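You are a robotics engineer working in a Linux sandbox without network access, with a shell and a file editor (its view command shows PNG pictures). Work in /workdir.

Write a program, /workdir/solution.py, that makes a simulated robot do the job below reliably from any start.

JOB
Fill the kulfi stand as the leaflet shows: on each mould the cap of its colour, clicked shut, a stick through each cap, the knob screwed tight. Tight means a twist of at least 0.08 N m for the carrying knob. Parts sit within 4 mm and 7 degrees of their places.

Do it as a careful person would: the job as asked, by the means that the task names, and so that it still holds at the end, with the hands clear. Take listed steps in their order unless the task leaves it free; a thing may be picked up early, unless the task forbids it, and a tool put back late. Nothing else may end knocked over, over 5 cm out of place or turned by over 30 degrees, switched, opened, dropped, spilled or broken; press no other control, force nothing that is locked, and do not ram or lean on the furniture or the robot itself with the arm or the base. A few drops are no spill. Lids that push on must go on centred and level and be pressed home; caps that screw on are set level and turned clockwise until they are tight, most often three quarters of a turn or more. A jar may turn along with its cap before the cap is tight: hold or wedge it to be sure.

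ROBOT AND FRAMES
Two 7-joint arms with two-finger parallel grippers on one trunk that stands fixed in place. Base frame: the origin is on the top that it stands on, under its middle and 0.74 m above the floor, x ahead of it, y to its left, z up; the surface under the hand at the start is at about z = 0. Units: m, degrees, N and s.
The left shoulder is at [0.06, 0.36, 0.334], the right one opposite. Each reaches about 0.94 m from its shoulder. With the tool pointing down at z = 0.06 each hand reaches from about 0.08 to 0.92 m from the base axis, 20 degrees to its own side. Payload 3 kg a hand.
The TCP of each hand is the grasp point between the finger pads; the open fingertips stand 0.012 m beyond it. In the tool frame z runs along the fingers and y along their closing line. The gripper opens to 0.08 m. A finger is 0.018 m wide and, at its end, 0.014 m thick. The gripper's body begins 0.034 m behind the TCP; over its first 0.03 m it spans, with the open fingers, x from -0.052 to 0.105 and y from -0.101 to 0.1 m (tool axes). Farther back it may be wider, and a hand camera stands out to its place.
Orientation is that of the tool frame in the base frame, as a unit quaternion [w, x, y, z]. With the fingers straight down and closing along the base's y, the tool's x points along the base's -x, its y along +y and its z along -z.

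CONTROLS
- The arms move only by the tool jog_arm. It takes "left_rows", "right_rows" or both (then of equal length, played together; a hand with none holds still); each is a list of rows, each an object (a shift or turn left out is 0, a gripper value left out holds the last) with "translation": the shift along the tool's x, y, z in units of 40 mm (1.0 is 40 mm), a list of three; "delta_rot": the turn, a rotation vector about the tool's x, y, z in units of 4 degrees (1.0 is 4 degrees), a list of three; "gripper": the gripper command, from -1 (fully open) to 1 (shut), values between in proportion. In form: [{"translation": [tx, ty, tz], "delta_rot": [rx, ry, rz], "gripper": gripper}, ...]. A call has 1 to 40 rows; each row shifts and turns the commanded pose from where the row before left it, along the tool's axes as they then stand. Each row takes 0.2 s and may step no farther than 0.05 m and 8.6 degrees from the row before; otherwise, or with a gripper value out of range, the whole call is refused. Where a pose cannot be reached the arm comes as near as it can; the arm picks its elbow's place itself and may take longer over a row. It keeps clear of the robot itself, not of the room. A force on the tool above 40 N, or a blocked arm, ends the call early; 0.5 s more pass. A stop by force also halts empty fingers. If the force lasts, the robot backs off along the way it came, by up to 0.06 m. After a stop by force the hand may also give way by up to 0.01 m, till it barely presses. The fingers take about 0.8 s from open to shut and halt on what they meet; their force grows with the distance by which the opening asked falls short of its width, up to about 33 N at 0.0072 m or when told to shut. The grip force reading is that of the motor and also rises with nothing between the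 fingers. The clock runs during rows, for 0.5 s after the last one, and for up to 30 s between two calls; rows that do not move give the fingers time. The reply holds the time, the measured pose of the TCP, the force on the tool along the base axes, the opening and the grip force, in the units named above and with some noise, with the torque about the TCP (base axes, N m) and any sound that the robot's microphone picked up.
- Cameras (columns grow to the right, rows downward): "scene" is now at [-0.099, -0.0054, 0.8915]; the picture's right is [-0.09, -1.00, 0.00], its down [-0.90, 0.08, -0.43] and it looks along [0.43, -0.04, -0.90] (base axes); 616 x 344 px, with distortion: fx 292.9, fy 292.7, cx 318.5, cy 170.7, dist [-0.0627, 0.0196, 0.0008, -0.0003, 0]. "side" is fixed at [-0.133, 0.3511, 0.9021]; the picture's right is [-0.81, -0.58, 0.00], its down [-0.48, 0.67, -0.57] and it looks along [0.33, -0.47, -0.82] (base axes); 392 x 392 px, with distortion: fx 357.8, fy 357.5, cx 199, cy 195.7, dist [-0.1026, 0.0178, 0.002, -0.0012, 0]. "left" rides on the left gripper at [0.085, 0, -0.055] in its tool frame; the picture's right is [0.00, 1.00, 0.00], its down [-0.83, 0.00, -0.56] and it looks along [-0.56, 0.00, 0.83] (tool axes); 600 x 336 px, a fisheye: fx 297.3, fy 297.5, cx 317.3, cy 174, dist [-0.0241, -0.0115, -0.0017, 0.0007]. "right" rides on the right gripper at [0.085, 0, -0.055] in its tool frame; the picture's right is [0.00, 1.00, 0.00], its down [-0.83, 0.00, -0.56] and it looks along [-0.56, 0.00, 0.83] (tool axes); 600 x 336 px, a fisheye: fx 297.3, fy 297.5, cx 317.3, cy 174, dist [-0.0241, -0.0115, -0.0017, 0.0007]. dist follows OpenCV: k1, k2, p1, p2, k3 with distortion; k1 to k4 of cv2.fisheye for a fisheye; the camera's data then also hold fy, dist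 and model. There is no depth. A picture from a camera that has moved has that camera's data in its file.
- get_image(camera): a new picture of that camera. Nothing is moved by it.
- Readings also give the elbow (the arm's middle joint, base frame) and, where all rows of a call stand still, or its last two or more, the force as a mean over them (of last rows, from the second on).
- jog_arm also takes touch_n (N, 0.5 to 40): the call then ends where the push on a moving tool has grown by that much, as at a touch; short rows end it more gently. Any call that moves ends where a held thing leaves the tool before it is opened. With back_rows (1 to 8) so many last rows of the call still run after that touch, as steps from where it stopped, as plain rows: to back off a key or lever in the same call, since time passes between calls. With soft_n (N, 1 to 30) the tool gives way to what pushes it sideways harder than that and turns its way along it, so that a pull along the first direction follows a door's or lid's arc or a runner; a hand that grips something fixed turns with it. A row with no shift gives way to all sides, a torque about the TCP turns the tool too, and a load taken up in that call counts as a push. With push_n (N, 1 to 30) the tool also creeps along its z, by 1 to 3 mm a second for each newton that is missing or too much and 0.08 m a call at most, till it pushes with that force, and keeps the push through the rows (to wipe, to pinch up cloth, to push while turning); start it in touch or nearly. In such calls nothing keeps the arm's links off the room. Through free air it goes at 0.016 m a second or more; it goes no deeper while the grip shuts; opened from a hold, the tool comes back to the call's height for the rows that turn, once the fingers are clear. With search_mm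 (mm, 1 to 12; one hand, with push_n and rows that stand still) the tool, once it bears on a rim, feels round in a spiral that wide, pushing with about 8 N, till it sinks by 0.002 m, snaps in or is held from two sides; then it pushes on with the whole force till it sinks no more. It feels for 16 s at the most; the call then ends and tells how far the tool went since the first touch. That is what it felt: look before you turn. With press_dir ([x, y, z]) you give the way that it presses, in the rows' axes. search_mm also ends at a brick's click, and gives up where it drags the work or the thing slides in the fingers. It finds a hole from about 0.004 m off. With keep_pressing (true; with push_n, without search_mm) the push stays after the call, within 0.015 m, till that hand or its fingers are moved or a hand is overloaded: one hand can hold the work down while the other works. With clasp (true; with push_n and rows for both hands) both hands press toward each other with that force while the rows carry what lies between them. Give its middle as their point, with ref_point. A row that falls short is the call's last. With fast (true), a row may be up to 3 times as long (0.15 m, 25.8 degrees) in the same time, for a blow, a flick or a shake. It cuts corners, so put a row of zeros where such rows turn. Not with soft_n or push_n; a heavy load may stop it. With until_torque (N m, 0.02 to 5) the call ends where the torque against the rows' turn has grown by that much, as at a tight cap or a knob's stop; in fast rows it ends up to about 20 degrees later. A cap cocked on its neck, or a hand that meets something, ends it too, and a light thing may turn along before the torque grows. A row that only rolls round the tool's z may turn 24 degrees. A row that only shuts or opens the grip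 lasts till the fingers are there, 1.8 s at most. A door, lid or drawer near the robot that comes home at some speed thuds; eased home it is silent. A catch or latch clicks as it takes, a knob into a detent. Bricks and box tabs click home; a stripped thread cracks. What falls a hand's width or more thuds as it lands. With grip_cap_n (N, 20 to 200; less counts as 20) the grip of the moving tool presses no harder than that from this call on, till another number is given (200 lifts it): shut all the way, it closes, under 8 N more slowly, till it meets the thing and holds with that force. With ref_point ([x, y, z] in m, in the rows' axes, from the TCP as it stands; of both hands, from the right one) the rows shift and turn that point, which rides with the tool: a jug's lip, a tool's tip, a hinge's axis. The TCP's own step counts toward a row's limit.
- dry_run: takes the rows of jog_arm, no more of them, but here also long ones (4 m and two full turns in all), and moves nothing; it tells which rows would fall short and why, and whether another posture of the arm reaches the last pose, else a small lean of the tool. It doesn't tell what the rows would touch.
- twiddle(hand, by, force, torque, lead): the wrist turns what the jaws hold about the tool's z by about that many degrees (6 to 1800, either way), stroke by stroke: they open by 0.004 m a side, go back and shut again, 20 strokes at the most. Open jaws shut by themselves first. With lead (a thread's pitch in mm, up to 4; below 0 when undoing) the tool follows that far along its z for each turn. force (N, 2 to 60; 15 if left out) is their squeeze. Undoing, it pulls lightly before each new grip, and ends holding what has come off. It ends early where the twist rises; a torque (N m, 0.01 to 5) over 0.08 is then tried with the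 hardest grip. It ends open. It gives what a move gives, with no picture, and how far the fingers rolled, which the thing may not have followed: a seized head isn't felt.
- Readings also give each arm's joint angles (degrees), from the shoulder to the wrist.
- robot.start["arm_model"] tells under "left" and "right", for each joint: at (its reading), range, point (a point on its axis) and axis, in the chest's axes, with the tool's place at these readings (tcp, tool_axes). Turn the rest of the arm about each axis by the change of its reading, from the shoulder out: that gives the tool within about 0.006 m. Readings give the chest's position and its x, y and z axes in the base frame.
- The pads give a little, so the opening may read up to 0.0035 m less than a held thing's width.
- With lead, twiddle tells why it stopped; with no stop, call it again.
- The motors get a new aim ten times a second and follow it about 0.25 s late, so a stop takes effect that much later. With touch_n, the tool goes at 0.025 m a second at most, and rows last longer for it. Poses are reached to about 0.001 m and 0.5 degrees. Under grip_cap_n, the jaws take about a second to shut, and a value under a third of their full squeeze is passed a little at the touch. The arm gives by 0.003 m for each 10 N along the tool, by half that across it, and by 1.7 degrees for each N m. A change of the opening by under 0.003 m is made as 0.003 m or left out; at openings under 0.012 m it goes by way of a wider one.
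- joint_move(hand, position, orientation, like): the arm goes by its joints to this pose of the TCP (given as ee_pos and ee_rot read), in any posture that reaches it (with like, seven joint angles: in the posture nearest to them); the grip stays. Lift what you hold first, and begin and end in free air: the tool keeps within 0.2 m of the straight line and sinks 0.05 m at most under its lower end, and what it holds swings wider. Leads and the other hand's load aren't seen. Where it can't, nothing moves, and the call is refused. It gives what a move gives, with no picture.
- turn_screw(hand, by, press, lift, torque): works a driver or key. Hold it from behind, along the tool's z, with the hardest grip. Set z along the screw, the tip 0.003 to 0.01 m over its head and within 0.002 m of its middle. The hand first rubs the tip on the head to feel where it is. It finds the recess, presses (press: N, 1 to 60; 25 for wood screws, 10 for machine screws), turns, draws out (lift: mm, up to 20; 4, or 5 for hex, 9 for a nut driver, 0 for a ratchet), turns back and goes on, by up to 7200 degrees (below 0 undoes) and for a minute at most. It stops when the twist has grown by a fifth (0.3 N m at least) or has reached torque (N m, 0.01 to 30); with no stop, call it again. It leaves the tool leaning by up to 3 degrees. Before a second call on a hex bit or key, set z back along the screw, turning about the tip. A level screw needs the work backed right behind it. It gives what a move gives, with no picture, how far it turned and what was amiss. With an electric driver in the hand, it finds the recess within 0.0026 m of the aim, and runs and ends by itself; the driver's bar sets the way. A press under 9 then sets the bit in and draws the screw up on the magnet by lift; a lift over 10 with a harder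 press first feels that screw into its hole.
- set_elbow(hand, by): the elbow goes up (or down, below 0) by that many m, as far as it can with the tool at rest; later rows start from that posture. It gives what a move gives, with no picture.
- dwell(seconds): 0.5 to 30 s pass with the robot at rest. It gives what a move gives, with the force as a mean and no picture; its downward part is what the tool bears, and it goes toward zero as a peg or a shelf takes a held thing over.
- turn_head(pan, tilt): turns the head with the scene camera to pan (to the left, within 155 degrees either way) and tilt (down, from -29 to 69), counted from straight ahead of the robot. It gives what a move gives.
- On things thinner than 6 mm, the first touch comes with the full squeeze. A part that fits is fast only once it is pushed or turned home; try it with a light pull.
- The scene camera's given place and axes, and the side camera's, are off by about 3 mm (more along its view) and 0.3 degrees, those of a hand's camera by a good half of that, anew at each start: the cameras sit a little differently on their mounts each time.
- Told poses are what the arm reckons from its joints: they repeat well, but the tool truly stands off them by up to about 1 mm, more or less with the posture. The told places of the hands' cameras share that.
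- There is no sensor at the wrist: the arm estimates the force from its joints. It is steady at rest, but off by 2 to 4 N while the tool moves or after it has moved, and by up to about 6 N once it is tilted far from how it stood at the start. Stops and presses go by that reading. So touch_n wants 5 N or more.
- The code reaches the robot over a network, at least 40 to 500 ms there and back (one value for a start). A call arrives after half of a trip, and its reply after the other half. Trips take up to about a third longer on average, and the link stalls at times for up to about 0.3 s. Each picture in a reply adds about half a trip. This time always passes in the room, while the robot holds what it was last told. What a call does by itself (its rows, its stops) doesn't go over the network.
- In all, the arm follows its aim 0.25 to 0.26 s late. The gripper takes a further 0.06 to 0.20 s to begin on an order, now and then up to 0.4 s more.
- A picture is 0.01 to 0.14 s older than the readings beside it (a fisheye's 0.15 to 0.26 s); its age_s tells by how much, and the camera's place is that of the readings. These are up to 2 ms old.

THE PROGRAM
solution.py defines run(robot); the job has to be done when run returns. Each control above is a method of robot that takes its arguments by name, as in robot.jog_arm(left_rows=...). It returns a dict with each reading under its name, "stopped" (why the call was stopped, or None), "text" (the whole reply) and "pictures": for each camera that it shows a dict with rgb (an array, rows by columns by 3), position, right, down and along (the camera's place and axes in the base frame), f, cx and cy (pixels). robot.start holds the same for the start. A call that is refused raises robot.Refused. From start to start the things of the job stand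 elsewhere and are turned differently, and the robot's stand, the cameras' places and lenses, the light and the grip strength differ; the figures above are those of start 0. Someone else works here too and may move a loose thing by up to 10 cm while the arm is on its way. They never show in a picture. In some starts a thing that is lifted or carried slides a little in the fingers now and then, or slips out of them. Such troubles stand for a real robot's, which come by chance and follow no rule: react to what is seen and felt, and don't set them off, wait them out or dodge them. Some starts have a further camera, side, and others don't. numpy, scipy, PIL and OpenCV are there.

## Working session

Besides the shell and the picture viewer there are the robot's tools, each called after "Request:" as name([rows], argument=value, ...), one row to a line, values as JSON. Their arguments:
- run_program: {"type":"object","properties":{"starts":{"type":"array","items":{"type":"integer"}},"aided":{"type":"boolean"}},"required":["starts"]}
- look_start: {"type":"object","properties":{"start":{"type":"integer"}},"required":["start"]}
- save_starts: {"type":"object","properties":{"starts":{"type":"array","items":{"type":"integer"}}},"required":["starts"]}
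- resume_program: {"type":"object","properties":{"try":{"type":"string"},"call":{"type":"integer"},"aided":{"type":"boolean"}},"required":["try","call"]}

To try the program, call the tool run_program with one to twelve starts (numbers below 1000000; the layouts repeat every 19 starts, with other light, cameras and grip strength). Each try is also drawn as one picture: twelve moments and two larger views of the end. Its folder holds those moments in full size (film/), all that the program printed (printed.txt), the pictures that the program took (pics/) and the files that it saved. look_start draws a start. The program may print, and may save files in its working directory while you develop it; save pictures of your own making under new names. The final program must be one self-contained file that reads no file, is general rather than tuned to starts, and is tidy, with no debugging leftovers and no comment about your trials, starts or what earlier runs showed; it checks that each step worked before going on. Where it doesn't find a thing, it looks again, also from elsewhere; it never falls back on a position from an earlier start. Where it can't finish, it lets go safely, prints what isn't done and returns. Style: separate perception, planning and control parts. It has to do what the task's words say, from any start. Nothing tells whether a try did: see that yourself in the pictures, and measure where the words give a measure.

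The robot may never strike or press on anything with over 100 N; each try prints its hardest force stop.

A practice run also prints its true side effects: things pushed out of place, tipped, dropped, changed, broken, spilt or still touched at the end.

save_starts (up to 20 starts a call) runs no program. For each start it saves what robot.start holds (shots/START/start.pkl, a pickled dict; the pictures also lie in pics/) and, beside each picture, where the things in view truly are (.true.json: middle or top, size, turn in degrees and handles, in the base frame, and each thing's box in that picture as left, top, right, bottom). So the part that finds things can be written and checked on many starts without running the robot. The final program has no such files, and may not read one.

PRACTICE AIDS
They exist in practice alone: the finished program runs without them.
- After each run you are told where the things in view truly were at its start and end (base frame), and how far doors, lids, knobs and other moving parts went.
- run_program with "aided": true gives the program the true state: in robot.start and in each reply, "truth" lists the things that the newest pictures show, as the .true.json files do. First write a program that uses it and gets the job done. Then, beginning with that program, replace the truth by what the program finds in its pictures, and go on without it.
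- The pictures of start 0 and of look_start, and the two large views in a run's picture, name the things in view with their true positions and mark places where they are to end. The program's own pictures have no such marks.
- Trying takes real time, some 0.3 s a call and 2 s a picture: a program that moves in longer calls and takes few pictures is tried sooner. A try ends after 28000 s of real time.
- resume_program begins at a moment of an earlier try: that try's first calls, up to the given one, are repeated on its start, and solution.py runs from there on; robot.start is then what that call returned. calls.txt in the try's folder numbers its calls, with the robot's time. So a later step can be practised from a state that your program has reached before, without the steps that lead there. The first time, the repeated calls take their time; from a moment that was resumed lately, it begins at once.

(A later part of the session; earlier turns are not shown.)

View /workdir/dev/a.png

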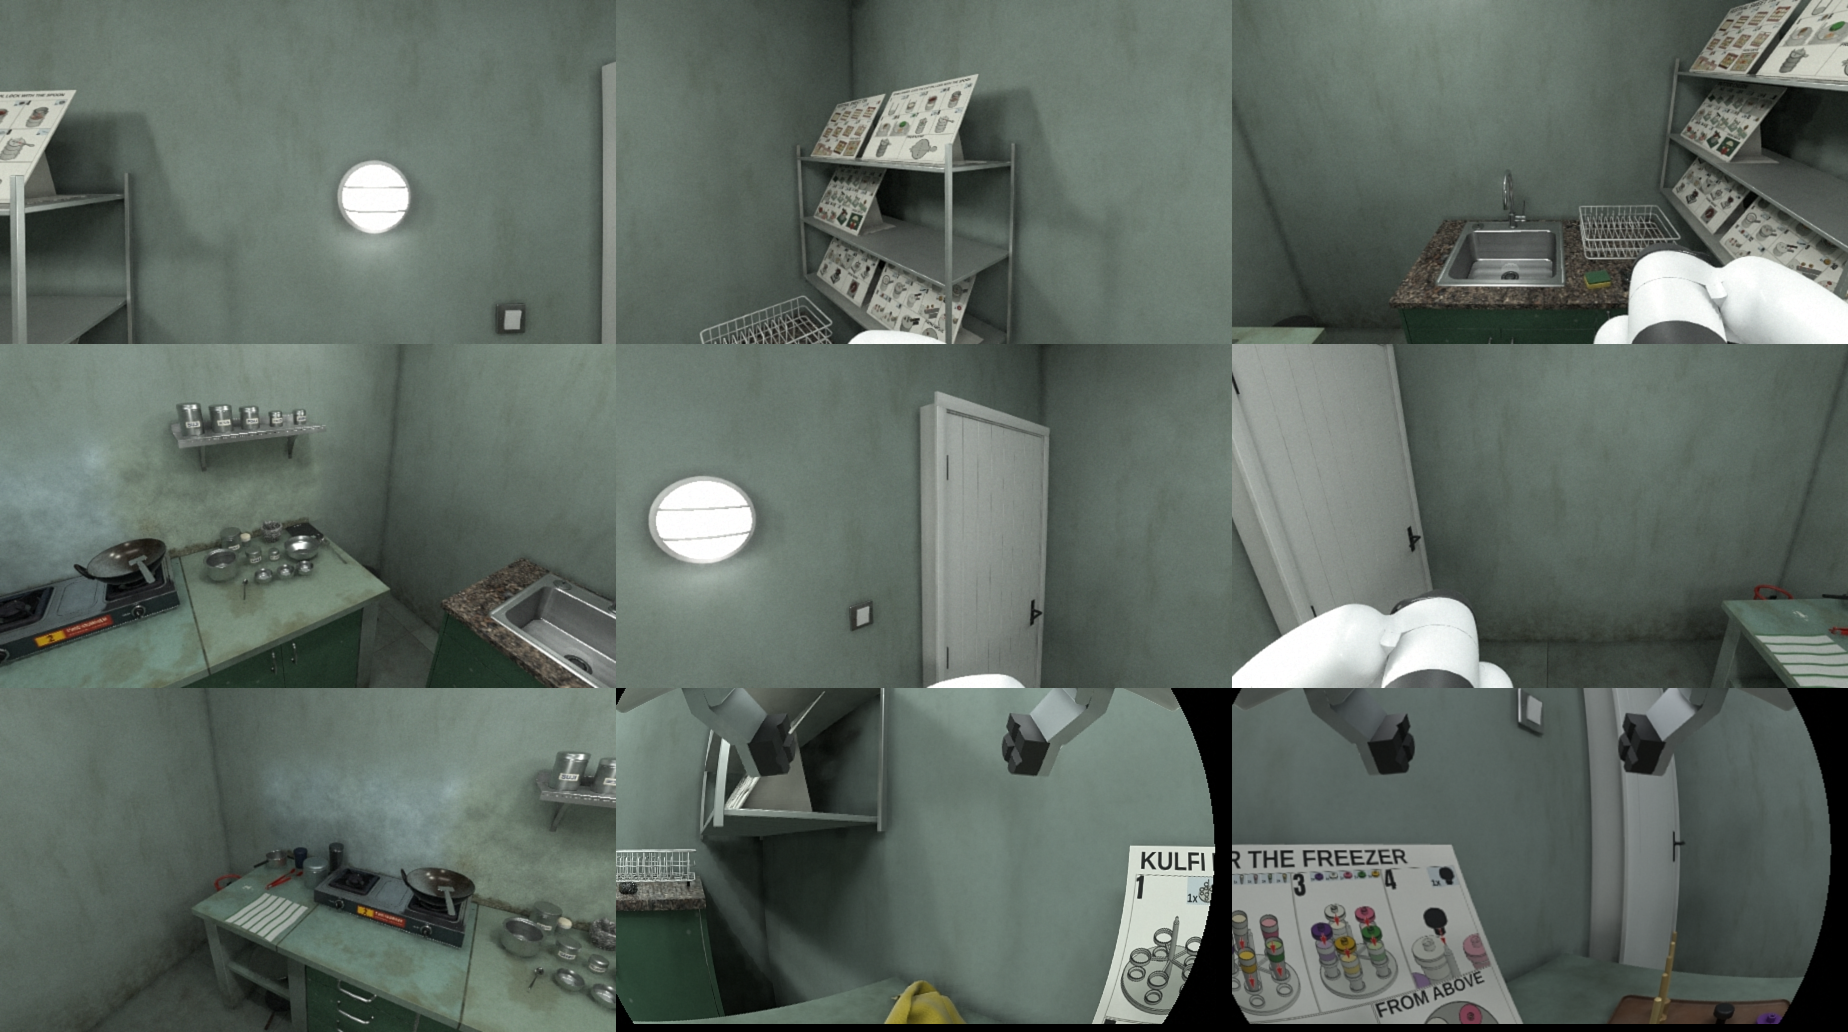

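```bash
cd /workdir; ls; ls src dev runs; cat src/a_model.py src/b_vision.py
```

```text
dev
pics
runs
shots
solution.py
src
start0
dev:
a.png
b.png
build.sh
c1.py
c2.py
cam.py
col.pkl
dims.py
dims2.py
dims3.py
e1.py
e2.py
e3.py
e4.py
e5.py
e6.py
e7.py
fing.py
fing2.py
harness.py
kin.py
logsheet.py
mont.py
mont0.png
mont12.png
mont18.png
mont2.py
mont6.png
mont_left0.png
mont_left12.png
mont_right0.png
mont_right12.png
par0.pkl
sheet.py
sol.py
t1.py
t2.py
t3.py
t4.py
t5.py
tab.py
tab2.py
vt.py
xlib.py

runs:
002_start7
003_start0
004_start0
005_start0
006_start0
007_start0
008_start0
009_start0
011_start0
011_start1
011_start10
011_start13
011_start14
011_start18
011_start2
011_start3
011_start4
011_start5
011_start6
011_start7
012_start0

src:
a_model.py
b_vision.py
d_planning.py
e_control.py
"""Fills the kulfi stand as its leaflet shows: moulds, caps, knob, sticks.

The parts of this file: the model of the things, perception, planning, control, and the job.
Lengths are in metres and angles in degrees; places are in the base frame unless told otherwise.
"""
from dataclasses import dataclass, replace

import cv2
import numpy as np
from scipy.optimize import linear_sum_assignment
from scipy.spatial.transform import Rotation

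# ======================================================================================
# Model: the things of the job and the hand
# ======================================================================================

HANDS = ("left", "right")
UP = np.array([0.0, 0.0, 1.0])

# The leaflet's view from above, counter-clockwise from the ring at the front.
COLOURS = ("yellow", "green", "pink", "white", "purple")


@dataclass(frozen=True)
class Shape:
    """A round solid, as (height, radius) pairs measured from its foot."""
    outline: tuple            # its outer profile, from the bottom up
    circles: tuple            # the rims and colour borders that show in a picture
    flanks: tuple = ()        # the pieces of the outline whose sides show as straight edges
    bore: tuple = (1.0, 0.0)  # hollow from this height up, within this radius

    @property
    def height(self):
        return self.outline[-1][0]

    @property
    def radius(self):
        return max(r for _, r in self.outline)


MOULD = Shape(outline=((0.0, 0.0125), (0.051, 0.0188), (0.071, 0.021), (0.088, 0.021)),
              circles=((0.088, 0.021), (0.071, 0.021), (0.051, 0.0188), (0.0, 0.0125)),
              flanks=(0, 1, 2), bore=(0.075, 0.0203))
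CAP = Shape(outline=((0.0, 0.025), (0.013, 0.025), (0.0131, 0.008), (0.023, 0.008)),
            circles=((0.0, 0.025), (0.013, 0.025), (0.023, 0.008), (0.0131, 0.008), (0.021, 0.0035)),
            flanks=(0, 2), bore=(0.0, 0.0))
KNOB = Shape(outline=((0.0, 0.0075), (0.0179, 0.0075), (0.018, 0.016), (0.030, 0.016)),
             circles=((0.0, 0.0075), (0.018, 0.016), (0.030, 0.016)), flanks=(0, 2))
STICK = Shape(outline=((0.0, 0.003), (0.14, 0.003)), circles=((0.0, 0.003), (0.14, 0.003)), flanks=(0,))
HOLDER = Shape(outline=((0.0, 0.01), (0.029, 0.01)), circles=((0.0, 0.01), (0.029, 0.01)), flanks=(0,))
DISC = Shape(outline=((0.0, 0.092), (0.009, 0.092)), circles=((0.0, 0.092), (0.009, 0.092)))
RING = Shape(outline=((0.046, 0.0214), (0.054, 0.0214)),
             circles=((0.046, 0.0214), (0.054, 0.0214), (0.046, 0.0178)), bore=(0.0, 0.0178))
POST = Shape(outline=((0.009, 0.006), (0.135, 0.006), (0.1351, 0.003), (0.147, 0.003)),
             circles=((0.135, 0.006), (0.147, 0.003)), flanks=(0, 2))
RING_CIRCLE = 0.064


def unit(v):
    return v / np.maximum(np.linalg.norm(v, axis=-1, keepdims=True), 1e-12)


@dataclass
class Body:
    """A shape at a place: its foot and the direction of its axis."""
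    shape: Shape
    foot: np.ndarray
    axis: np.ndarray

    def at(self, height):
        return self.foot + height * self.axis

    def moved(self, motion):
        rot, shift = motion
        return Body(self.shape, rot @ self.foot + shift, rot @ self.axis)

    def contains(self, points, skin=0.0004):
        """Whether the points lie inside the solid by more than the skin."""
        rel = points - self.foot
        height = rel @ self.axis
        radius = np.sqrt(np.maximum((rel ** 2).sum(-1) - height ** 2, 0.0))
        heights, radii = zip(*self.shape.outline)
        hollow = (height > self.shape.bore[0]) & (radius < self.shape.bore[1] + skin)
        return ((height > heights[0] + skin) & (height < heights[-1] - skin)
                & (radius < np.interp(height, heights, radii) - skin) & ~hollow)

    def contour(self, eye, spacing):
        """Points on the body's edges as seen from the eye, and the edges' directions there."""
        rel = eye - self.foot
        eye_height = rel @ self.axis
        sideways = rel - eye_height * self.axis
        front = unit(sideways + 1e-9)
        side = np.cross(self.axis, front)
        points, tangents = [], []
        for height, radius in self.shape.circles:
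            count = int(np.clip(2 * np.pi * radius / spacing, 10, 120))
            angle = np.linspace(0, 2 * np.pi, count, endpoint=False)[:, None]
            points.append(self.at(height) + radius * (np.cos(angle) * front + np.sin(angle) * side))
            tangents.append(np.cos(angle) * side - np.sin(angle) * front)
        for i in self.shape.flanks:
            (low, low_radius), (high, high_radius) = self.shape.outline[i:i + 2]
            slope = (high_radius - low_radius) / (high - low)
            cos = (low_radius + slope * (eye_height - low)) / max(np.linalg.norm(sideways), 1e-6)
            if abs(cos) >= 1:
                continue
            for sin in (-np.sqrt(1 - cos ** 2), np.sqrt(1 - cos ** 2)):
                out = cos * front + sin * side
                start, end = self.at(low) + low_radius * out, self.at(high) + high_radius * out
                seen_length = np.linalg.norm(np.cross(end - start, unit(eye - (start + end) / 2)))
                count = max(int(seen_length / spacing), 1)
                points.append(start + (end - start) * ((np.arange(count) + 0.5) / count)[:, None])
                tangents.append(np.tile(unit(end - start), (count, 1)))
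        return np.vstack(points), np.vstack(tangents)


# ======================================================================================
# Perception: pictures, edges, and the fitting of bodies to them
# ======================================================================================

CAMERA_MOUNT = np.array([0.085, 0.0, -0.055])
CAMERA_AXES = np.array([[0.0, 1.0, 0.0], [-0.8269, 0.0, -0.5624], [-0.5624, 0.0, 0.8269]])
# One finger's corners (x, y beyond the pad's face, z) and the straight edges of its pad, tool axes.
FINGER_CORNERS = np.array([[x, y, z] for x in (-0.0105, 0.0105) for y, z in
                           ((0.0, 0.012), (0.0145, 0.012), (0.0, -0.007), (0.034, -0.022), (0.012, -0.034),
                            (0.034, -0.034))])
PAD_EDGES = np.array([[(0.0088, 0.002, 0.01035), (0.0088, 0.00862, 0.01035)],
                      [(0.0088, 0.00962, 0.00885), (0.0088, 0.00962, -0.00419)],
                      [(0.0068, 0.00761, -0.00569), (-0.0068, 0.00761, -0.00569)],
                      [(-0.0088, 0.002, -0.00467), (-0.0088, 0.00762, -0.00467)]])
STILL = (np.eye(3), np.zeros(3))
TRIALS = np.random.default_rng(0).standard_normal((1200, 6))


class View:
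    """A picture of a hand camera, with the place it was taken from."""

    def __init__(self, picture, tcp, opening, mount):
        self.rgb = np.asarray(picture["rgb"], np.float32)
        self.axes = np.array([picture["right"], picture["down"], picture["along"]], float)
        self.focal = np.array([picture["f"], picture["fy"]], float)
        self.centre = np.array([picture["cx"], picture["cy"]], float)
        self.distortion = np.array(picture["dist"], float)
        self.tcp = np.array(tcp, float)
        self.tool = self.axes.T @ CAMERA_AXES
        self.eye = self.tcp + self.tool @ mount
        self.opening = opening
        smooth = cv2.GaussianBlur(self.rgb, (0, 0), 0.7)
        self.gradient = [cv2.Scharr(smooth, cv2.CV_32F, dx, 1 - dx) / 32 for dx in (1, 0)]
        grain = np.median(np.linalg.norm(self.gradient[0], axis=2))
        self.faint = 1.2 + 1.5 * grain
        self.free = self._free_pixels()

    def _free_pixels(self):
        """Where the picture shows the room: inside the lens's circle and beside the fingers."""
        free = np.zeros(self.rgb.shape[:2], np.uint8)
        cv2.circle(free, tuple(int(c) for c in self.centre), int(self.focal[0]), 1, -1)
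        free[:2], free[-2:], free[:, :2], free[:, -2:] = 0, 0, 0, 0
        for side in (-1, 1):
            corners = (FINGER_CORNERS + [0, self.opening / 2, 0]) * [1, side, 1]
            outline = self.project(self.tcp + corners @ self.tool.T)
            cv2.fillConvexPoly(free, cv2.convexHull(np.round(outline).astype(np.int32)), 0)
        return free.astype(bool)

    def project(self, points):
        local = (points - self.eye) @ self.axes.T
        off_axis = np.hypot(local[..., 0], local[..., 1]) + 1e-12
        angle = np.arctan2(off_axis, local[..., 2])
        bent = angle * np.polyval([*self.distortion[::-1], 1.0], np.minimum(angle, 1.3) ** 2)
        return local[..., :2] * (bent / off_axis)[..., None] * self.focal + self.centre

    def rays(self, pixels):
        flat = (pixels - self.centre) / self.focal
        bent = np.linalg.norm(flat, axis=-1) + 1e-12
        angle = bent
        for _ in range(4):
            angle = bent / np.polyval([*self.distortion[::-1], 1.0], angle ** 2)
        return np.concatenate([flat * (np.sin(angle) / bent)[..., None], np.cos(angle)[..., None]], -1) @ self.axes

    def on_plane(self, pixels, height):
        rays = self.rays(pixels)
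        return self.eye + rays * ((height - self.eye[2]) / np.minimum(rays[..., 2], -1e-3))[..., None]

    def shows(self, points, bodies=()):
        """Which of the points are in the picture and hidden neither by a finger nor by a body."""
        column, row = np.round(self.project(points)).astype(int).T
        seen = self.free[np.clip(row, 0, self.free.shape[0] - 1), np.clip(column, 0, self.free.shape[1] - 1)]
        towards = unit(self.eye - points)
        for body in bodies:
            reach = np.hypot(body.shape.height / 2, body.shape.radius)
            middle = body.at(body.shape.height / 2) - points
            along = (middle * towards).sum(1)
            near = seen & (along > -reach) & (np.linalg.norm(np.cross(middle, towards), axis=1) < reach)
            if near.any():
                steps = np.maximum(along[near, None] + np.arange(-reach, reach, 0.0012), 0.0)
                seen[near] = ~body.contains(points[near, None] + steps[..., None] * towards[near, None]).any(1)
        return seen

    def sample(self, image, pixels):
        pixels = pixels.astype(np.float32)
        return cv2.remap(image, pixels[..., 0], pixels[..., 1], cv2.INTER_LINEAR)

    def edges_across(self, pixels, normals, reach, keep=6):
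        """The offsets (px) along each normal at which an edge crosses it, and how clear each is (0 to 1)."""
        offsets = np.arange(-reach - 1, reach + 1.01, 0.5)
        along = normals[:, ::-1] * [1, -1]
        line = pixels[:, None] + offsets[:, None] * normals[:, None]
        gx, gy = (sum(self.sample(g, line + k * along[:, None]) for k in (-1, 0, 1)) / 3 for g in self.gradient)
        across = np.linalg.norm(gx * normals[:, None, :1] + gy * normals[:, None, 1:], axis=2)
        lengthwise = np.linalg.norm(gx * along[:, None, :1] + gy * along[:, None, 1:], axis=2)
        smooth = across[:, :-2] + 2 * across[:, 1:-1] + across[:, 2:]
        before, here, after = smooth[:, :-2], smooth[:, 1:-1], smooth[:, 2:]
        strength = np.maximum(across - 1.5 * lengthwise, 0)[:, 2:-2] * ((here > before) & (here >= after))
        place = offsets[2:-2] + 0.25 * (before - after) / np.minimum(before - 2 * here + after, -1e-6)
        best = np.argsort(-strength, axis=1)[:, :keep]
        strength = np.take_along_axis(strength, best, 1)
        return np.take_along_axis(place, best, 1), strength ** 2 / (strength ** 2 + self.faint ** 2)


def visible_contour(view, bodies, others=()):
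    """The edge points of the bodies that the view shows, with the edges' directions."""
    spacing = 3.5 * np.linalg.norm(bodies[0].at(bodies[0].shape.height / 2) - view.eye) / view.focal[0]
    points, tangents = (np.vstack(part) for part in zip(*(body.contour(view.eye, spacing) for body in bodies)))
    seen = view.shows(points, [*bodies, *others])
    return points[seen], tangents[seen]


def image_normals(view, points, tangents):
    pixels = view.project(points)
    along = unit(view.project(points + 1e-5 * tangents) - pixels)
    return pixels, along[:, ::-1] * [1, -1]


def fit_motion(view, contour, pivot, frame, spread, reach):
    """The rigid motion that lays a contour onto the picture's edges, and the share of it that they bear out.

    contour(motion) gives points and directions. spread tells how far the motion is expected to go: three
    shifts along the frame's axes (m) and three turns about them through the pivot (degrees). The search
    begins reach pixels wide and narrows down.
    """
    scale = np.r_[spread[:3], np.radians(spread[3:])]
    state, motion, support = np.zeros(6), STILL, 0.0
    widths = [w for w in (3.0, 1.6, 0.9) if w <= reach / 3.5] + [0.6, 0.6]
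    for width in widths:
        points, tangents = contour(motion)
        if len(points) < 12:
            return motion, 0.0
        pixels, normals = image_normals(view, points, tangents)
        pull = np.stack([((view.project(points + 1e-5 * axis) - pixels) * normals).sum(1) / 1e-5
                         for axis in np.eye(3)], 1)
        lever = points - (motion[0] @ pivot + motion[1])
        jacobian = np.hstack([pull @ frame, np.cross(lever, pull) @ frame]) * scale
        offsets, clarity = view.edges_across(pixels, normals, reach)
        weight = 60.0 / len(points)
        step = np.zeros(6)
        if width > 0.6:
            stiffness = jacobian.T @ jacobian / len(points) / (0.4 * reach) ** 2 + np.eye(6) / 1.5 ** 2
            trials = np.vstack([step, TRIALS @ np.linalg.cholesky(np.linalg.inv(stiffness)).T * (scale > 0)])
            miss = ((trials @ jacobian.T)[..., None] - offsets).astype(np.float32) / width
            score = (clarity * np.maximum(1 - miss ** 2 / 6, 0) ** 3).max(2).sum(1)
            step = trials[np.argmax(weight * score - 0.5 * ((state + trials) ** 2).sum(1))]
        for _ in range(4):
            miss = offsets - (jacobian @ step)[:, None]
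            match = clarity * np.exp(-0.5 * (miss / width) ** 2)
            miss = np.take_along_axis(miss, match.argmax(1)[:, None], 1)[:, 0]
            trust = match.max(1) * weight / width ** 2
            step = step + np.linalg.solve(jacobian.T @ (jacobian * trust[:, None]) + np.eye(6),
                                          jacobian.T @ (trust * miss) - state - step)
        state = state + step
        rot = Rotation.from_rotvec(frame @ (state * scale)[3:]).as_matrix()
        motion = rot, pivot + frame @ (state * scale)[:3] - rot @ pivot
        support, reach = match.max(1).mean(), max(2.5 * width, 2.0)
    return motion, support


def fit_bodies(view, bodies, spread, reach, others=(), pivot=None, frame=np.eye(3)):
    """Fits bodies that move as one; gives their motion and the share of their contour that is borne out."""
    def contour(motion):
        return visible_contour(view, [body.moved(motion) for body in bodies], others)

    return fit_motion(view, contour, bodies[0].foot if pivot is None else pivot, frame, np.array(spread), reach)


def find_mount(view):
    """Where the camera truly sits in the tool's axes, from where the finger pads show; and the fit's support."""
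    share = np.linspace(0, 1, 10)[:, None, None]
    pad = (PAD_EDGES[:, 0] + share * (PAD_EDGES[:, 1] - PAD_EDGES[:, 0])).reshape(-1, 3) + [0, view.opening / 2, 0]
    along = np.tile(unit(PAD_EDGES[:, 1] - PAD_EDGES[:, 0]), (10, 1))
    points = view.tcp + np.vstack([pad, pad * [1, -1, 1]]) @ view.tool.T
    tangents = np.vstack([along, along * [1, -1, 1]]) @ view.tool.T
    (_, shift), support = fit_motion(view, lambda motion: (points + motion[1], tangents), view.tcp, view.tool,
                                     np.array([0.002, 0.002, 0.002, 0, 0, 0]), 14)
    return (view.eye - shift - view.tcp) @ view.tool, support
```

```bash
cd /workdir; cat src/d_planning.py src/e_control.py
```

```text
# ======================================================================================
# Planning: tool poses, the arms' kinematics, clearances, and the choice of a way
# ======================================================================================
# A pose is [x, y, z, yaw, pitch]: at yaw 0 and pitch 0 the fingers point down and the hand's camera is on
# the robot's side; pitch tips the fingers towards the camera's side.

TRAVEL_HEIGHT = 0.30
LIMIT_MARGIN = 4.0
STRETCHED_ELBOW = 33.0
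PARKED = np.array([0.0, -25.0, -20.0, 92.0, 0.0, 105.0, -20.0])
HEAD_POLE = (np.array([0.04, 0.0, 0.0]), np.array([-0.1, 0.0, 0.9]), 0.07)


def turns_about(axis, angles):
    cross = np.cross(np.eye(3), axis)
    angles = np.radians(angles)[..., None, None]
    return np.eye(3) + np.sin(angles) * cross + (1 - np.cos(angles)) * (cross @ cross)


def tool_axes(poses):
    return turns_about(UP, poses[..., 3]) @ np.diag([-1.0, 1.0, -1.0]) @ turns_about([0, 1.0, 0], poses[..., 4])


def pose_of(position, axes):
    return np.r_[position, np.degrees([np.arctan2(-axes[0, 1], axes[1, 1]), np.arctan2(axes[2, 0], -axes[2, 2])])]


def wrap(angle):
    return (angle + 180.0) % 360.0 - 180.0


def at_height(poses, height):
    raised = np.array(poses, float)
    raised[..., 2] = height
    return raised


def distance_to_segment(points, start, end):
    span = end - start
    share = np.clip(((points - start) * span).sum(-1) / (span ** 2).sum(-1), 0, 1)
    return np.linalg.norm(points - start - share[..., None] * span, axis=-1)


def hand_underside(opening):
    """Points on the lower faces of fingers, gripper body and camera, in the tool's axes."""
    def patch(x0, x1, y0, y1, z0, z1):
        x, y = np.meshgrid(np.linspace(x0, x1, 2 + int((x1 - x0) / 0.009)),
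                           np.linspace(y0, y1, 2 + int((y1 - y0) / 0.009)))
        return np.stack([x, y, z0 + (z1 - z0) * (y - y0) / (y1 - y0)], -1).reshape(-1, 3)

    pad = opening / 2
    finger = np.vstack([patch(-0.009, 0.009, pad, pad + 0.014, 0.012, 0.012),
                        patch(-0.01, 0.01, pad + 0.014, pad + 0.034, -0.002, -0.022)])
    return np.vstack([finger, finger * [1, -1, 1], patch(-0.031, 0.031, -0.101, 0.101, -0.034, -0.034),
                      patch(-0.052, -0.036, -0.03, 0.03, -0.034, -0.034),
                      patch(0.04, 0.105, -0.035, 0.035, -0.034, -0.034)])


def room_clearance(points):
    """How far points are from the table top, the leaning leaflet and the wall behind it."""
    leaflet = np.maximum((0.55 + 0.55 * points[..., 2] - points[..., 0]) * 0.87, points[..., 2] - 0.27)
    return np.minimum.reduce([points[..., 2], leaflet, 0.77 - points[..., 0]])


def column_clearance(points, columns):
    """How far points are from the nearest of the upright columns (x, y, radius, top)."""
    gap = np.full(points.shape[:-1], 1.0)
    for x, y, radius, top in columns:
        beside = np.hypot(points[..., 0] - x, points[..., 1] - y) - radius
        gap = np.minimum(gap, np.maximum(beside, points[..., 2] - top))
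    return gap


def hand_clearance(poses, opening, columns):
    """How far the hand stays from the columns and the room at each pose, and on its way straight down to it."""
    points = poses[:, None, :3] + hand_underside(opening) @ tool_axes(poses).transpose(0, 2, 1)
    return np.minimum(column_clearance(points, columns), room_clearance(points + 0.01 * UP)).min(1)


class Arm:
    """One arm's kinematics, for many postures (joint angles) at once."""

    HAND_CORNERS = np.array([[x, y, z] for z in (-0.04, -0.09) for x, y in
                             ((0.0, -0.085), (0.0, 0.085), (-0.035, 0.0), (0.088, 0.0))] + [[0.0, 0.0, 0.0]])
    NATURAL = np.array([[-100, 100], [-45, 50], [-100, 100], [70, 165], [-150, 150], [-10, 110], [-45, -45]])

    def __init__(self, model, chest):
        self.reference = np.array(model["at"], float)
        self.limits = np.array(model["range"], float)
        self.pivots = np.array(model["point"]) + chest
        self.axes = unit(np.array(model["axis"], float))
        self.tcp = np.array(model["tcp"]) + chest
        self.tool = np.array(model["tool_axes"], float).T
        self.base = self.pivots[0]
        self.neighbours = [HEAD_POLE]

    def frames(self, postures):
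        """The joints' pivots and axes, the TCP and the tool's axes."""
        rot, shift = np.tile(np.eye(3), (len(postures), 1, 1)), np.zeros((len(postures), 3))
        pivots, axes = [], []
        for pivot, axis, angle in zip(self.pivots, self.axes, (postures - self.reference).T):
            pivots.append(rot @ pivot + shift)
            axes.append(rot @ axis)
            rot = rot @ turns_about(axis, angle)
            shift = pivots[-1] - rot @ pivot
        return np.stack(pivots, 1), np.stack(axes, 1), rot @ self.tcp + shift, rot @ self.tool

    def reach(self, postures, poses, steps, any_yaw=False):
        """Moves to the poses by least joint motion, as the robot does; gives the postures and what they miss by."""
        wanted = tool_axes(poses)
        for step in range(steps + 1):
            pivots, axes, tcp, tool = self.frames(postures)
            turn = np.cross(tool, wanted, axis=1)
            error = np.hstack([poses[:, :3] - tcp, turn[..., 2] if any_yaw else turn.sum(2) / 2])
            if step == steps:
                upside_down = (tool[..., 2] * wanted[..., 2]).sum(1) < 0
                return postures, np.abs(error).max(1) + upside_down
            jacobian = np.concatenate([np.cross(axes, tcp[:, None] - pivots), axes], 2)
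            gram = jacobian.transpose(0, 2, 1) @ jacobian + 2e-5 * np.eye(6)
            change = np.degrees(jacobian @ np.linalg.solve(gram, error[..., None]))[..., 0]
            postures = postures + change / np.maximum(np.abs(change).max(1, keepdims=True) / 20, 1)

    def way(self, start, end, count):
        """Poses from start to end (left out: the start), bent round the arm's base."""
        def polar(poses):
            flat = poses[..., :2] - self.base[:2]
            return np.concatenate([np.linalg.norm(flat, axis=-1)[..., None],
                                   np.arctan2(flat[..., 1:], flat[..., :1]), poses[..., 2:]], -1)

        share = np.linspace(0, 1, count + 1)[1:].reshape(-1, *[1] * np.ndim(start))
        way = polar(start) + share * (polar(end) - polar(start))
        way[..., :2] = self.base[:2] + way[..., :1] * np.stack([np.cos(way[..., 1]), np.sin(way[..., 1])], -1)
        return way

    def spheres(self, postures):
        """Spheres that fill the hand, and those that fill the forearm; and the upper arm's capsules."""
        pivots, axes, tcp, tool = self.frames(postures)
        shoulder, elbow, wrist = (pivots[:, [i]] for i in (0, 3, 5))
        hand = tcp[:, None] + self.HAND_CORNERS @ tool.transpose(0, 2, 1)
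        links = np.concatenate([elbow, (elbow + wrist) / 2, (elbow + 3 * wrist) / 4, wrist,
                                wrist + 0.06 * axes[:, [5]], (tcp - 0.18 * tool[..., 2])[:, None]], 1)
        across = 0.065 * axes[:, [1]]
        capsules = [(shoulder * [1, 1, 0], shoulder, 0.075), (shoulder - across, shoulder + across, 0.065),
                    (shoulder, elbow, 0.07)]
        return hand, links, capsules

    def capsules(self, posture):
        """The whole arm in one posture, as capsules (start, end, radius)."""
        hand, links, capsules = self.spheres(posture[None])
        return capsules + [(links[0, 0], links[0, 3], 0.08), (links[0, 3], hand[0, -1], 0.11)]

    def clearance(self, postures, columns=()):
        """How far hand and forearm stay from the rest of the robot, and the forearm from room and columns."""
        hand, links, own = self.spheres(postures)
        gaps = [np.minimum(room_clearance(links), column_clearance(links, columns)) - 0.062]
        for start, end, radius in own + self.neighbours:
            gaps.append(distance_to_segment(hand, start, end) - radius - 0.022)
        for start, end, radius in own[:2] + self.neighbours:
            gaps.append(distance_to_segment(links, start, end) - radius - 0.058)
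        return np.concatenate(gaps, 1).min(1)

    def strain(self, postures, columns=()):
        """A cost that grows near the joints' limits and where clearance is short; infinite beyond."""
        gap = self.clearance(postures, columns)
        slack = np.minimum(postures - self.limits[:, 0], self.limits[:, 1] - postures)
        slack[:, 3] = np.minimum(slack[:, 3], postures[:, 3] - STRETCHED_ELBOW)
        cost = np.exp(-gap / 0.015) + np.exp(-(slack.min(1) - LIMIT_MARGIN) / 5)
        return np.where((gap > 0) & (slack.min(1) > LIMIT_MARGIN), cost, np.inf)

    def follow(self, postures, start, end, columns=()):
        """Plays the ways from start to end; gives the last postures and each way's worst strain."""
        span = np.abs(end - start).max(0) / [0.04, 0.04, 0.04, 15.0, 15.0]
        postures, worst = postures.copy(), np.zeros(len(postures))
        for poses in self.way(start, end, int(span.max()) + 2):
            live = np.isfinite(worst)
            postures[live], miss = self.reach(postures[live], poses[live], 3)
            worst[live] = np.where(miss < 0.002, np.maximum(worst[live], self.strain(postures[live], columns)), np.inf)
        return postures, worst

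    def postures_at(self, poses):
        """A spread of postures for each of the poses, which share their position; and which pose each is for."""
        seeds = np.random.default_rng(1).uniform(*self.NATURAL.T, (240, 7))
        seeds[:120, [2, 4]] *= 0.3
        tipped = np.repeat(poses[:1], len(seeds), 0)
        tipped[:, 3:] = poses[np.arange(len(seeds)) % len(poses), 3:]
        seeds, miss = self.reach(seeds, tipped, 25, any_yaw=True)
        seeds = seeds[(miss < 0.05) & (seeds[:, 3] > 25)]
        seeds = seeds[np.argsort(np.abs(seeds[:, [2, 4]]).sum(1))]
        seeds = seeds[np.sort(np.unique(np.round(seeds[:, [0, 2, 4]] / 22), axis=0, return_index=True)[1])][:60]
        index = np.tile(np.arange(len(poses)), len(seeds))
        postures = np.repeat(seeds, len(poses), 0)
        _, axes, _, tool = self.frames(postures)
        wanted = tool_axes(poses[index])[..., 1]
        roll = np.arctan2((np.cross(tool[..., 1], wanted) * axes[:, 6]).sum(1), (tool[..., 1] * wanted).sum(1))
        middle = self.limits[6].mean()
        postures[:, 6] = middle + wrap(postures[:, 6] + np.degrees(roll) - middle)
        postures, miss = self.reach(postures, poses[index], 8)
        return postures[miss < 0.001], index[miss < 0.001]


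def awkwardness(postures):
    """A small cost for an elbow or a wrist that is swung aside."""
    return (postures[:, 2] / 100) ** 2 + (postures[:, 4] / 200) ** 2


@dataclass
class Plan:
    """How one hand gets to a pose: the posture to take above it, and what that and all that follows costs."""
    hand: str
    pose: np.ndarray
    posture: np.ndarray
    cost: float


def plan_carries(arm, postures, starts, ends, costs, columns):
    """For each start, the best of the end poses (each kept at the start's pitch) to go over to and sink to.

    Gives those poses, with the yaw unwrapped the way the hand is to turn, and the ways' costs.
    """
    each = 2 * len(ends)
    postures, starts = np.repeat(postures, each, 0), np.repeat(starts, each, 0)
    goals = np.tile(np.repeat(ends, 2, 0), (len(starts) // each, 1))
    turn = wrap(goals[:, 3] - starts[:, 3])
    turn[1::2] -= 360 * np.sign(turn[1::2] + 1e-9)
    goals[:, 3] = starts[:, 3] + turn
    over = at_height(goals, starts[:, 2])
    total = np.tile(np.repeat(costs, 2), len(starts) // each) + np.abs(turn) / 500
    live = np.abs(turn) < 290
    total[~live] = np.inf
    postures, across = arm.follow(postures[live], starts[live], over[live], columns)
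    postures, down = arm.follow(postures, over[live], goals[live], columns)
    total[live] += across + down + awkwardness(postures)
    best = total.reshape(-1, each).argmin(1) + np.arange(0, len(total), each)
    return goals[best], total[best]


def plan_approaches(hand, arm, poses, costs, columns, onward=None):
    """Plans for coming straight down to one of the poses, best first.

    onward(postures, poses) gives the cost of what is to follow from there.
    """
    postures, index = arm.postures_at(poses)
    cost = costs[index] + awkwardness(postures) + arm.strain(postures, columns)
    keep = np.argsort(cost)[:min(400, np.isfinite(cost).sum())]
    if not len(keep):
        return []
    postures, poses, cost = postures[keep], poses[index[keep]], cost[keep]
    above, rise = arm.follow(postures, poses, at_height(poses, TRAVEL_HEIGHT), columns)
    cost = cost + rise
    keep = np.argsort(cost)[:min(80, np.isfinite(cost).sum())]
    if onward and len(keep):
        cost[keep] += onward(postures[keep], poses[keep])
    return [Plan(hand, poses[i], above[i], cost[i]) for i in sorted(keep, key=cost.__getitem__) if cost[i] < np.inf]


def plan_travel(arm, start, goal):
    """Postures, a short hop apart, that take an arm from start to goal high above the work; None if there are none."""
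    def upright(posture):
        return np.r_[np.clip(posture[0] + 0.5 * posture[2], -60, 60), -15, 0, 110, 0, 85, posture[6]]

    for stops in ([], [upright((start + goal) / 2)], [upright(start), upright(goal)]):
        route = [start, *stops, goal]
        legs = [np.linspace(a, b, 25) for a, b in zip(route, route[1:])]
        hand = arm.spheres(np.vstack(legs))[0]
        if (hand[..., 2].min() > 0.215 and room_clearance(hand).min() > 0.03
                and arm.clearance(np.vstack(legs)).min() > min(0.0, arm.clearance(start[None])[0] - 0.001)):
            hops = []
            for leg in legs:
                tcp = arm.frames(leg)[2]
                bow = distance_to_segment(tcp, tcp[0], tcp[-1] + 1e-6).max()
                sag = min(tcp[0, 2], tcp[-1, 2]) - tcp[:, 2].min()
                count = int(np.sqrt(max(bow / 0.12, sag / 0.03))) + 1
                hops += list(np.linspace(leg[0], leg[-1], count + 1)[1:])
            return hops
    return None


# ======================================================================================
# Control: one hand's moves, grip and pictures
# ======================================================================================

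FULL_OPENING = 0.08


class Trouble(Exception):
    """A step did not work out."""


class Hand:
    """Drives one arm and keeps its latest readings."""

    def __init__(self, robot, side, readings):
        self.robot, self.side, self.readings = robot, side, readings
        self.arm = Arm(robot.start["arm_model"][side], np.array(robot.start["chest position"]))
        self.mount = CAMERA_MOUNT
        self.sounds = []

    def call(self, control, **arguments):
        try:
            reply = getattr(self.robot, control)(**arguments)
        except self.robot.Refused as refusal:
            raise Trouble(f"{control} was refused: {refusal}") from refusal
        self.readings.update(reply)
        if reply.get("heard"):
            self.sounds.append(str(reply["heard"]))
        return reply

    def reading(self, name):
        return np.array(self.readings[f"{self.side}_{name}"], float)

    @property
    def axes(self):
        return Rotation.from_quat(np.roll(self.reading("ee_rot"), -1)).as_matrix()

    @property
    def pose(self):
        return pose_of(self.reading("ee_pos"), self.axes)

    @property
    def posture(self):
        return self.reading("joint angles")

    @property
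    def opening(self):
        return float(self.reading("gripper_width"))

    def rows(self, poses):
        """Jog rows that lead from where the tool is through the poses."""
        position, axes, rows = self.reading("ee_pos"), self.axes, []
        for pose, next_axes in zip(poses, tool_axes(np.asarray(poses))):
            turn = Rotation.from_matrix(axes.T @ next_axes).as_rotvec(degrees=True)
            rows.append({"translation": ((pose[:3] - position) @ axes / 0.04).tolist(),
                         "delta_rot": (turn / 4).tolist()})
            position, axes = pose[:3], next_axes
        return rows

    def jog(self, rows, **options):
        return self.call("jog_arm", **{f"{self.side}_rows": rows}, **options)

    def move(self, goal, step=0.035, turn=0.0, **options):
        """Moves to the pose, turning the way that is nearest to turn; tells whether something stopped it."""
        start, goal = self.pose, np.array(goal, float)
        goal[3] = start[3] + turn + wrap(goal[3] - start[3] - turn)
        count = int(max(1.15 * np.linalg.norm((goal - start)[:3]) / step, np.linalg.norm((goal - start)[3:]) / 7.5)) + 1
        way = self.arm.way(start, goal, count)
        for poses in np.array_split(way, count // 41 + 1):
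            if self.jog(self.rows(poses), **options)["stopped"]:
                return True
        if np.linalg.norm(self.pose[:3] - goal[:3]) > 0.004 or abs(wrap(self.pose[3] - goal[3])) > 3:
            raise Trouble(f"the {self.side} hand fell short of its aim")
        return False

    def travel(self, posture):
        """Takes the posture, by the joints and high above the work."""
        if np.abs(self.posture - posture).max() < 3:
            return
        hops = plan_travel(self.arm, self.posture, posture)
        if hops is None:
            raise Trouble(f"no free way for the {self.side} arm")
        _, _, positions, axes = self.arm.frames(np.array(hops))
        for like, position, quaternion in zip(hops, positions, Rotation.from_matrix(axes).as_quat()):
            if self.call("joint_move", hand=self.side, position=position.tolist(),
                         orientation=np.roll(quaternion, 1).tolist(), like=like.tolist())["stopped"]:
                raise Trouble(f"the {self.side} arm was stopped on its way")

    def grip(self, opening):
        self.jog([{"gripper": float(np.clip(1 - 2 * opening / FULL_OPENING, -1, 1))}])

    def look(self):
        """A picture of the hand's camera, taken at rest."""
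        self.call("dwell", seconds=0.5)
        picture = self.call("get_image", camera=self.side)["pictures"][self.side]
        return View(picture, self.reading("ee_pos"), self.opening, self.mount)
```

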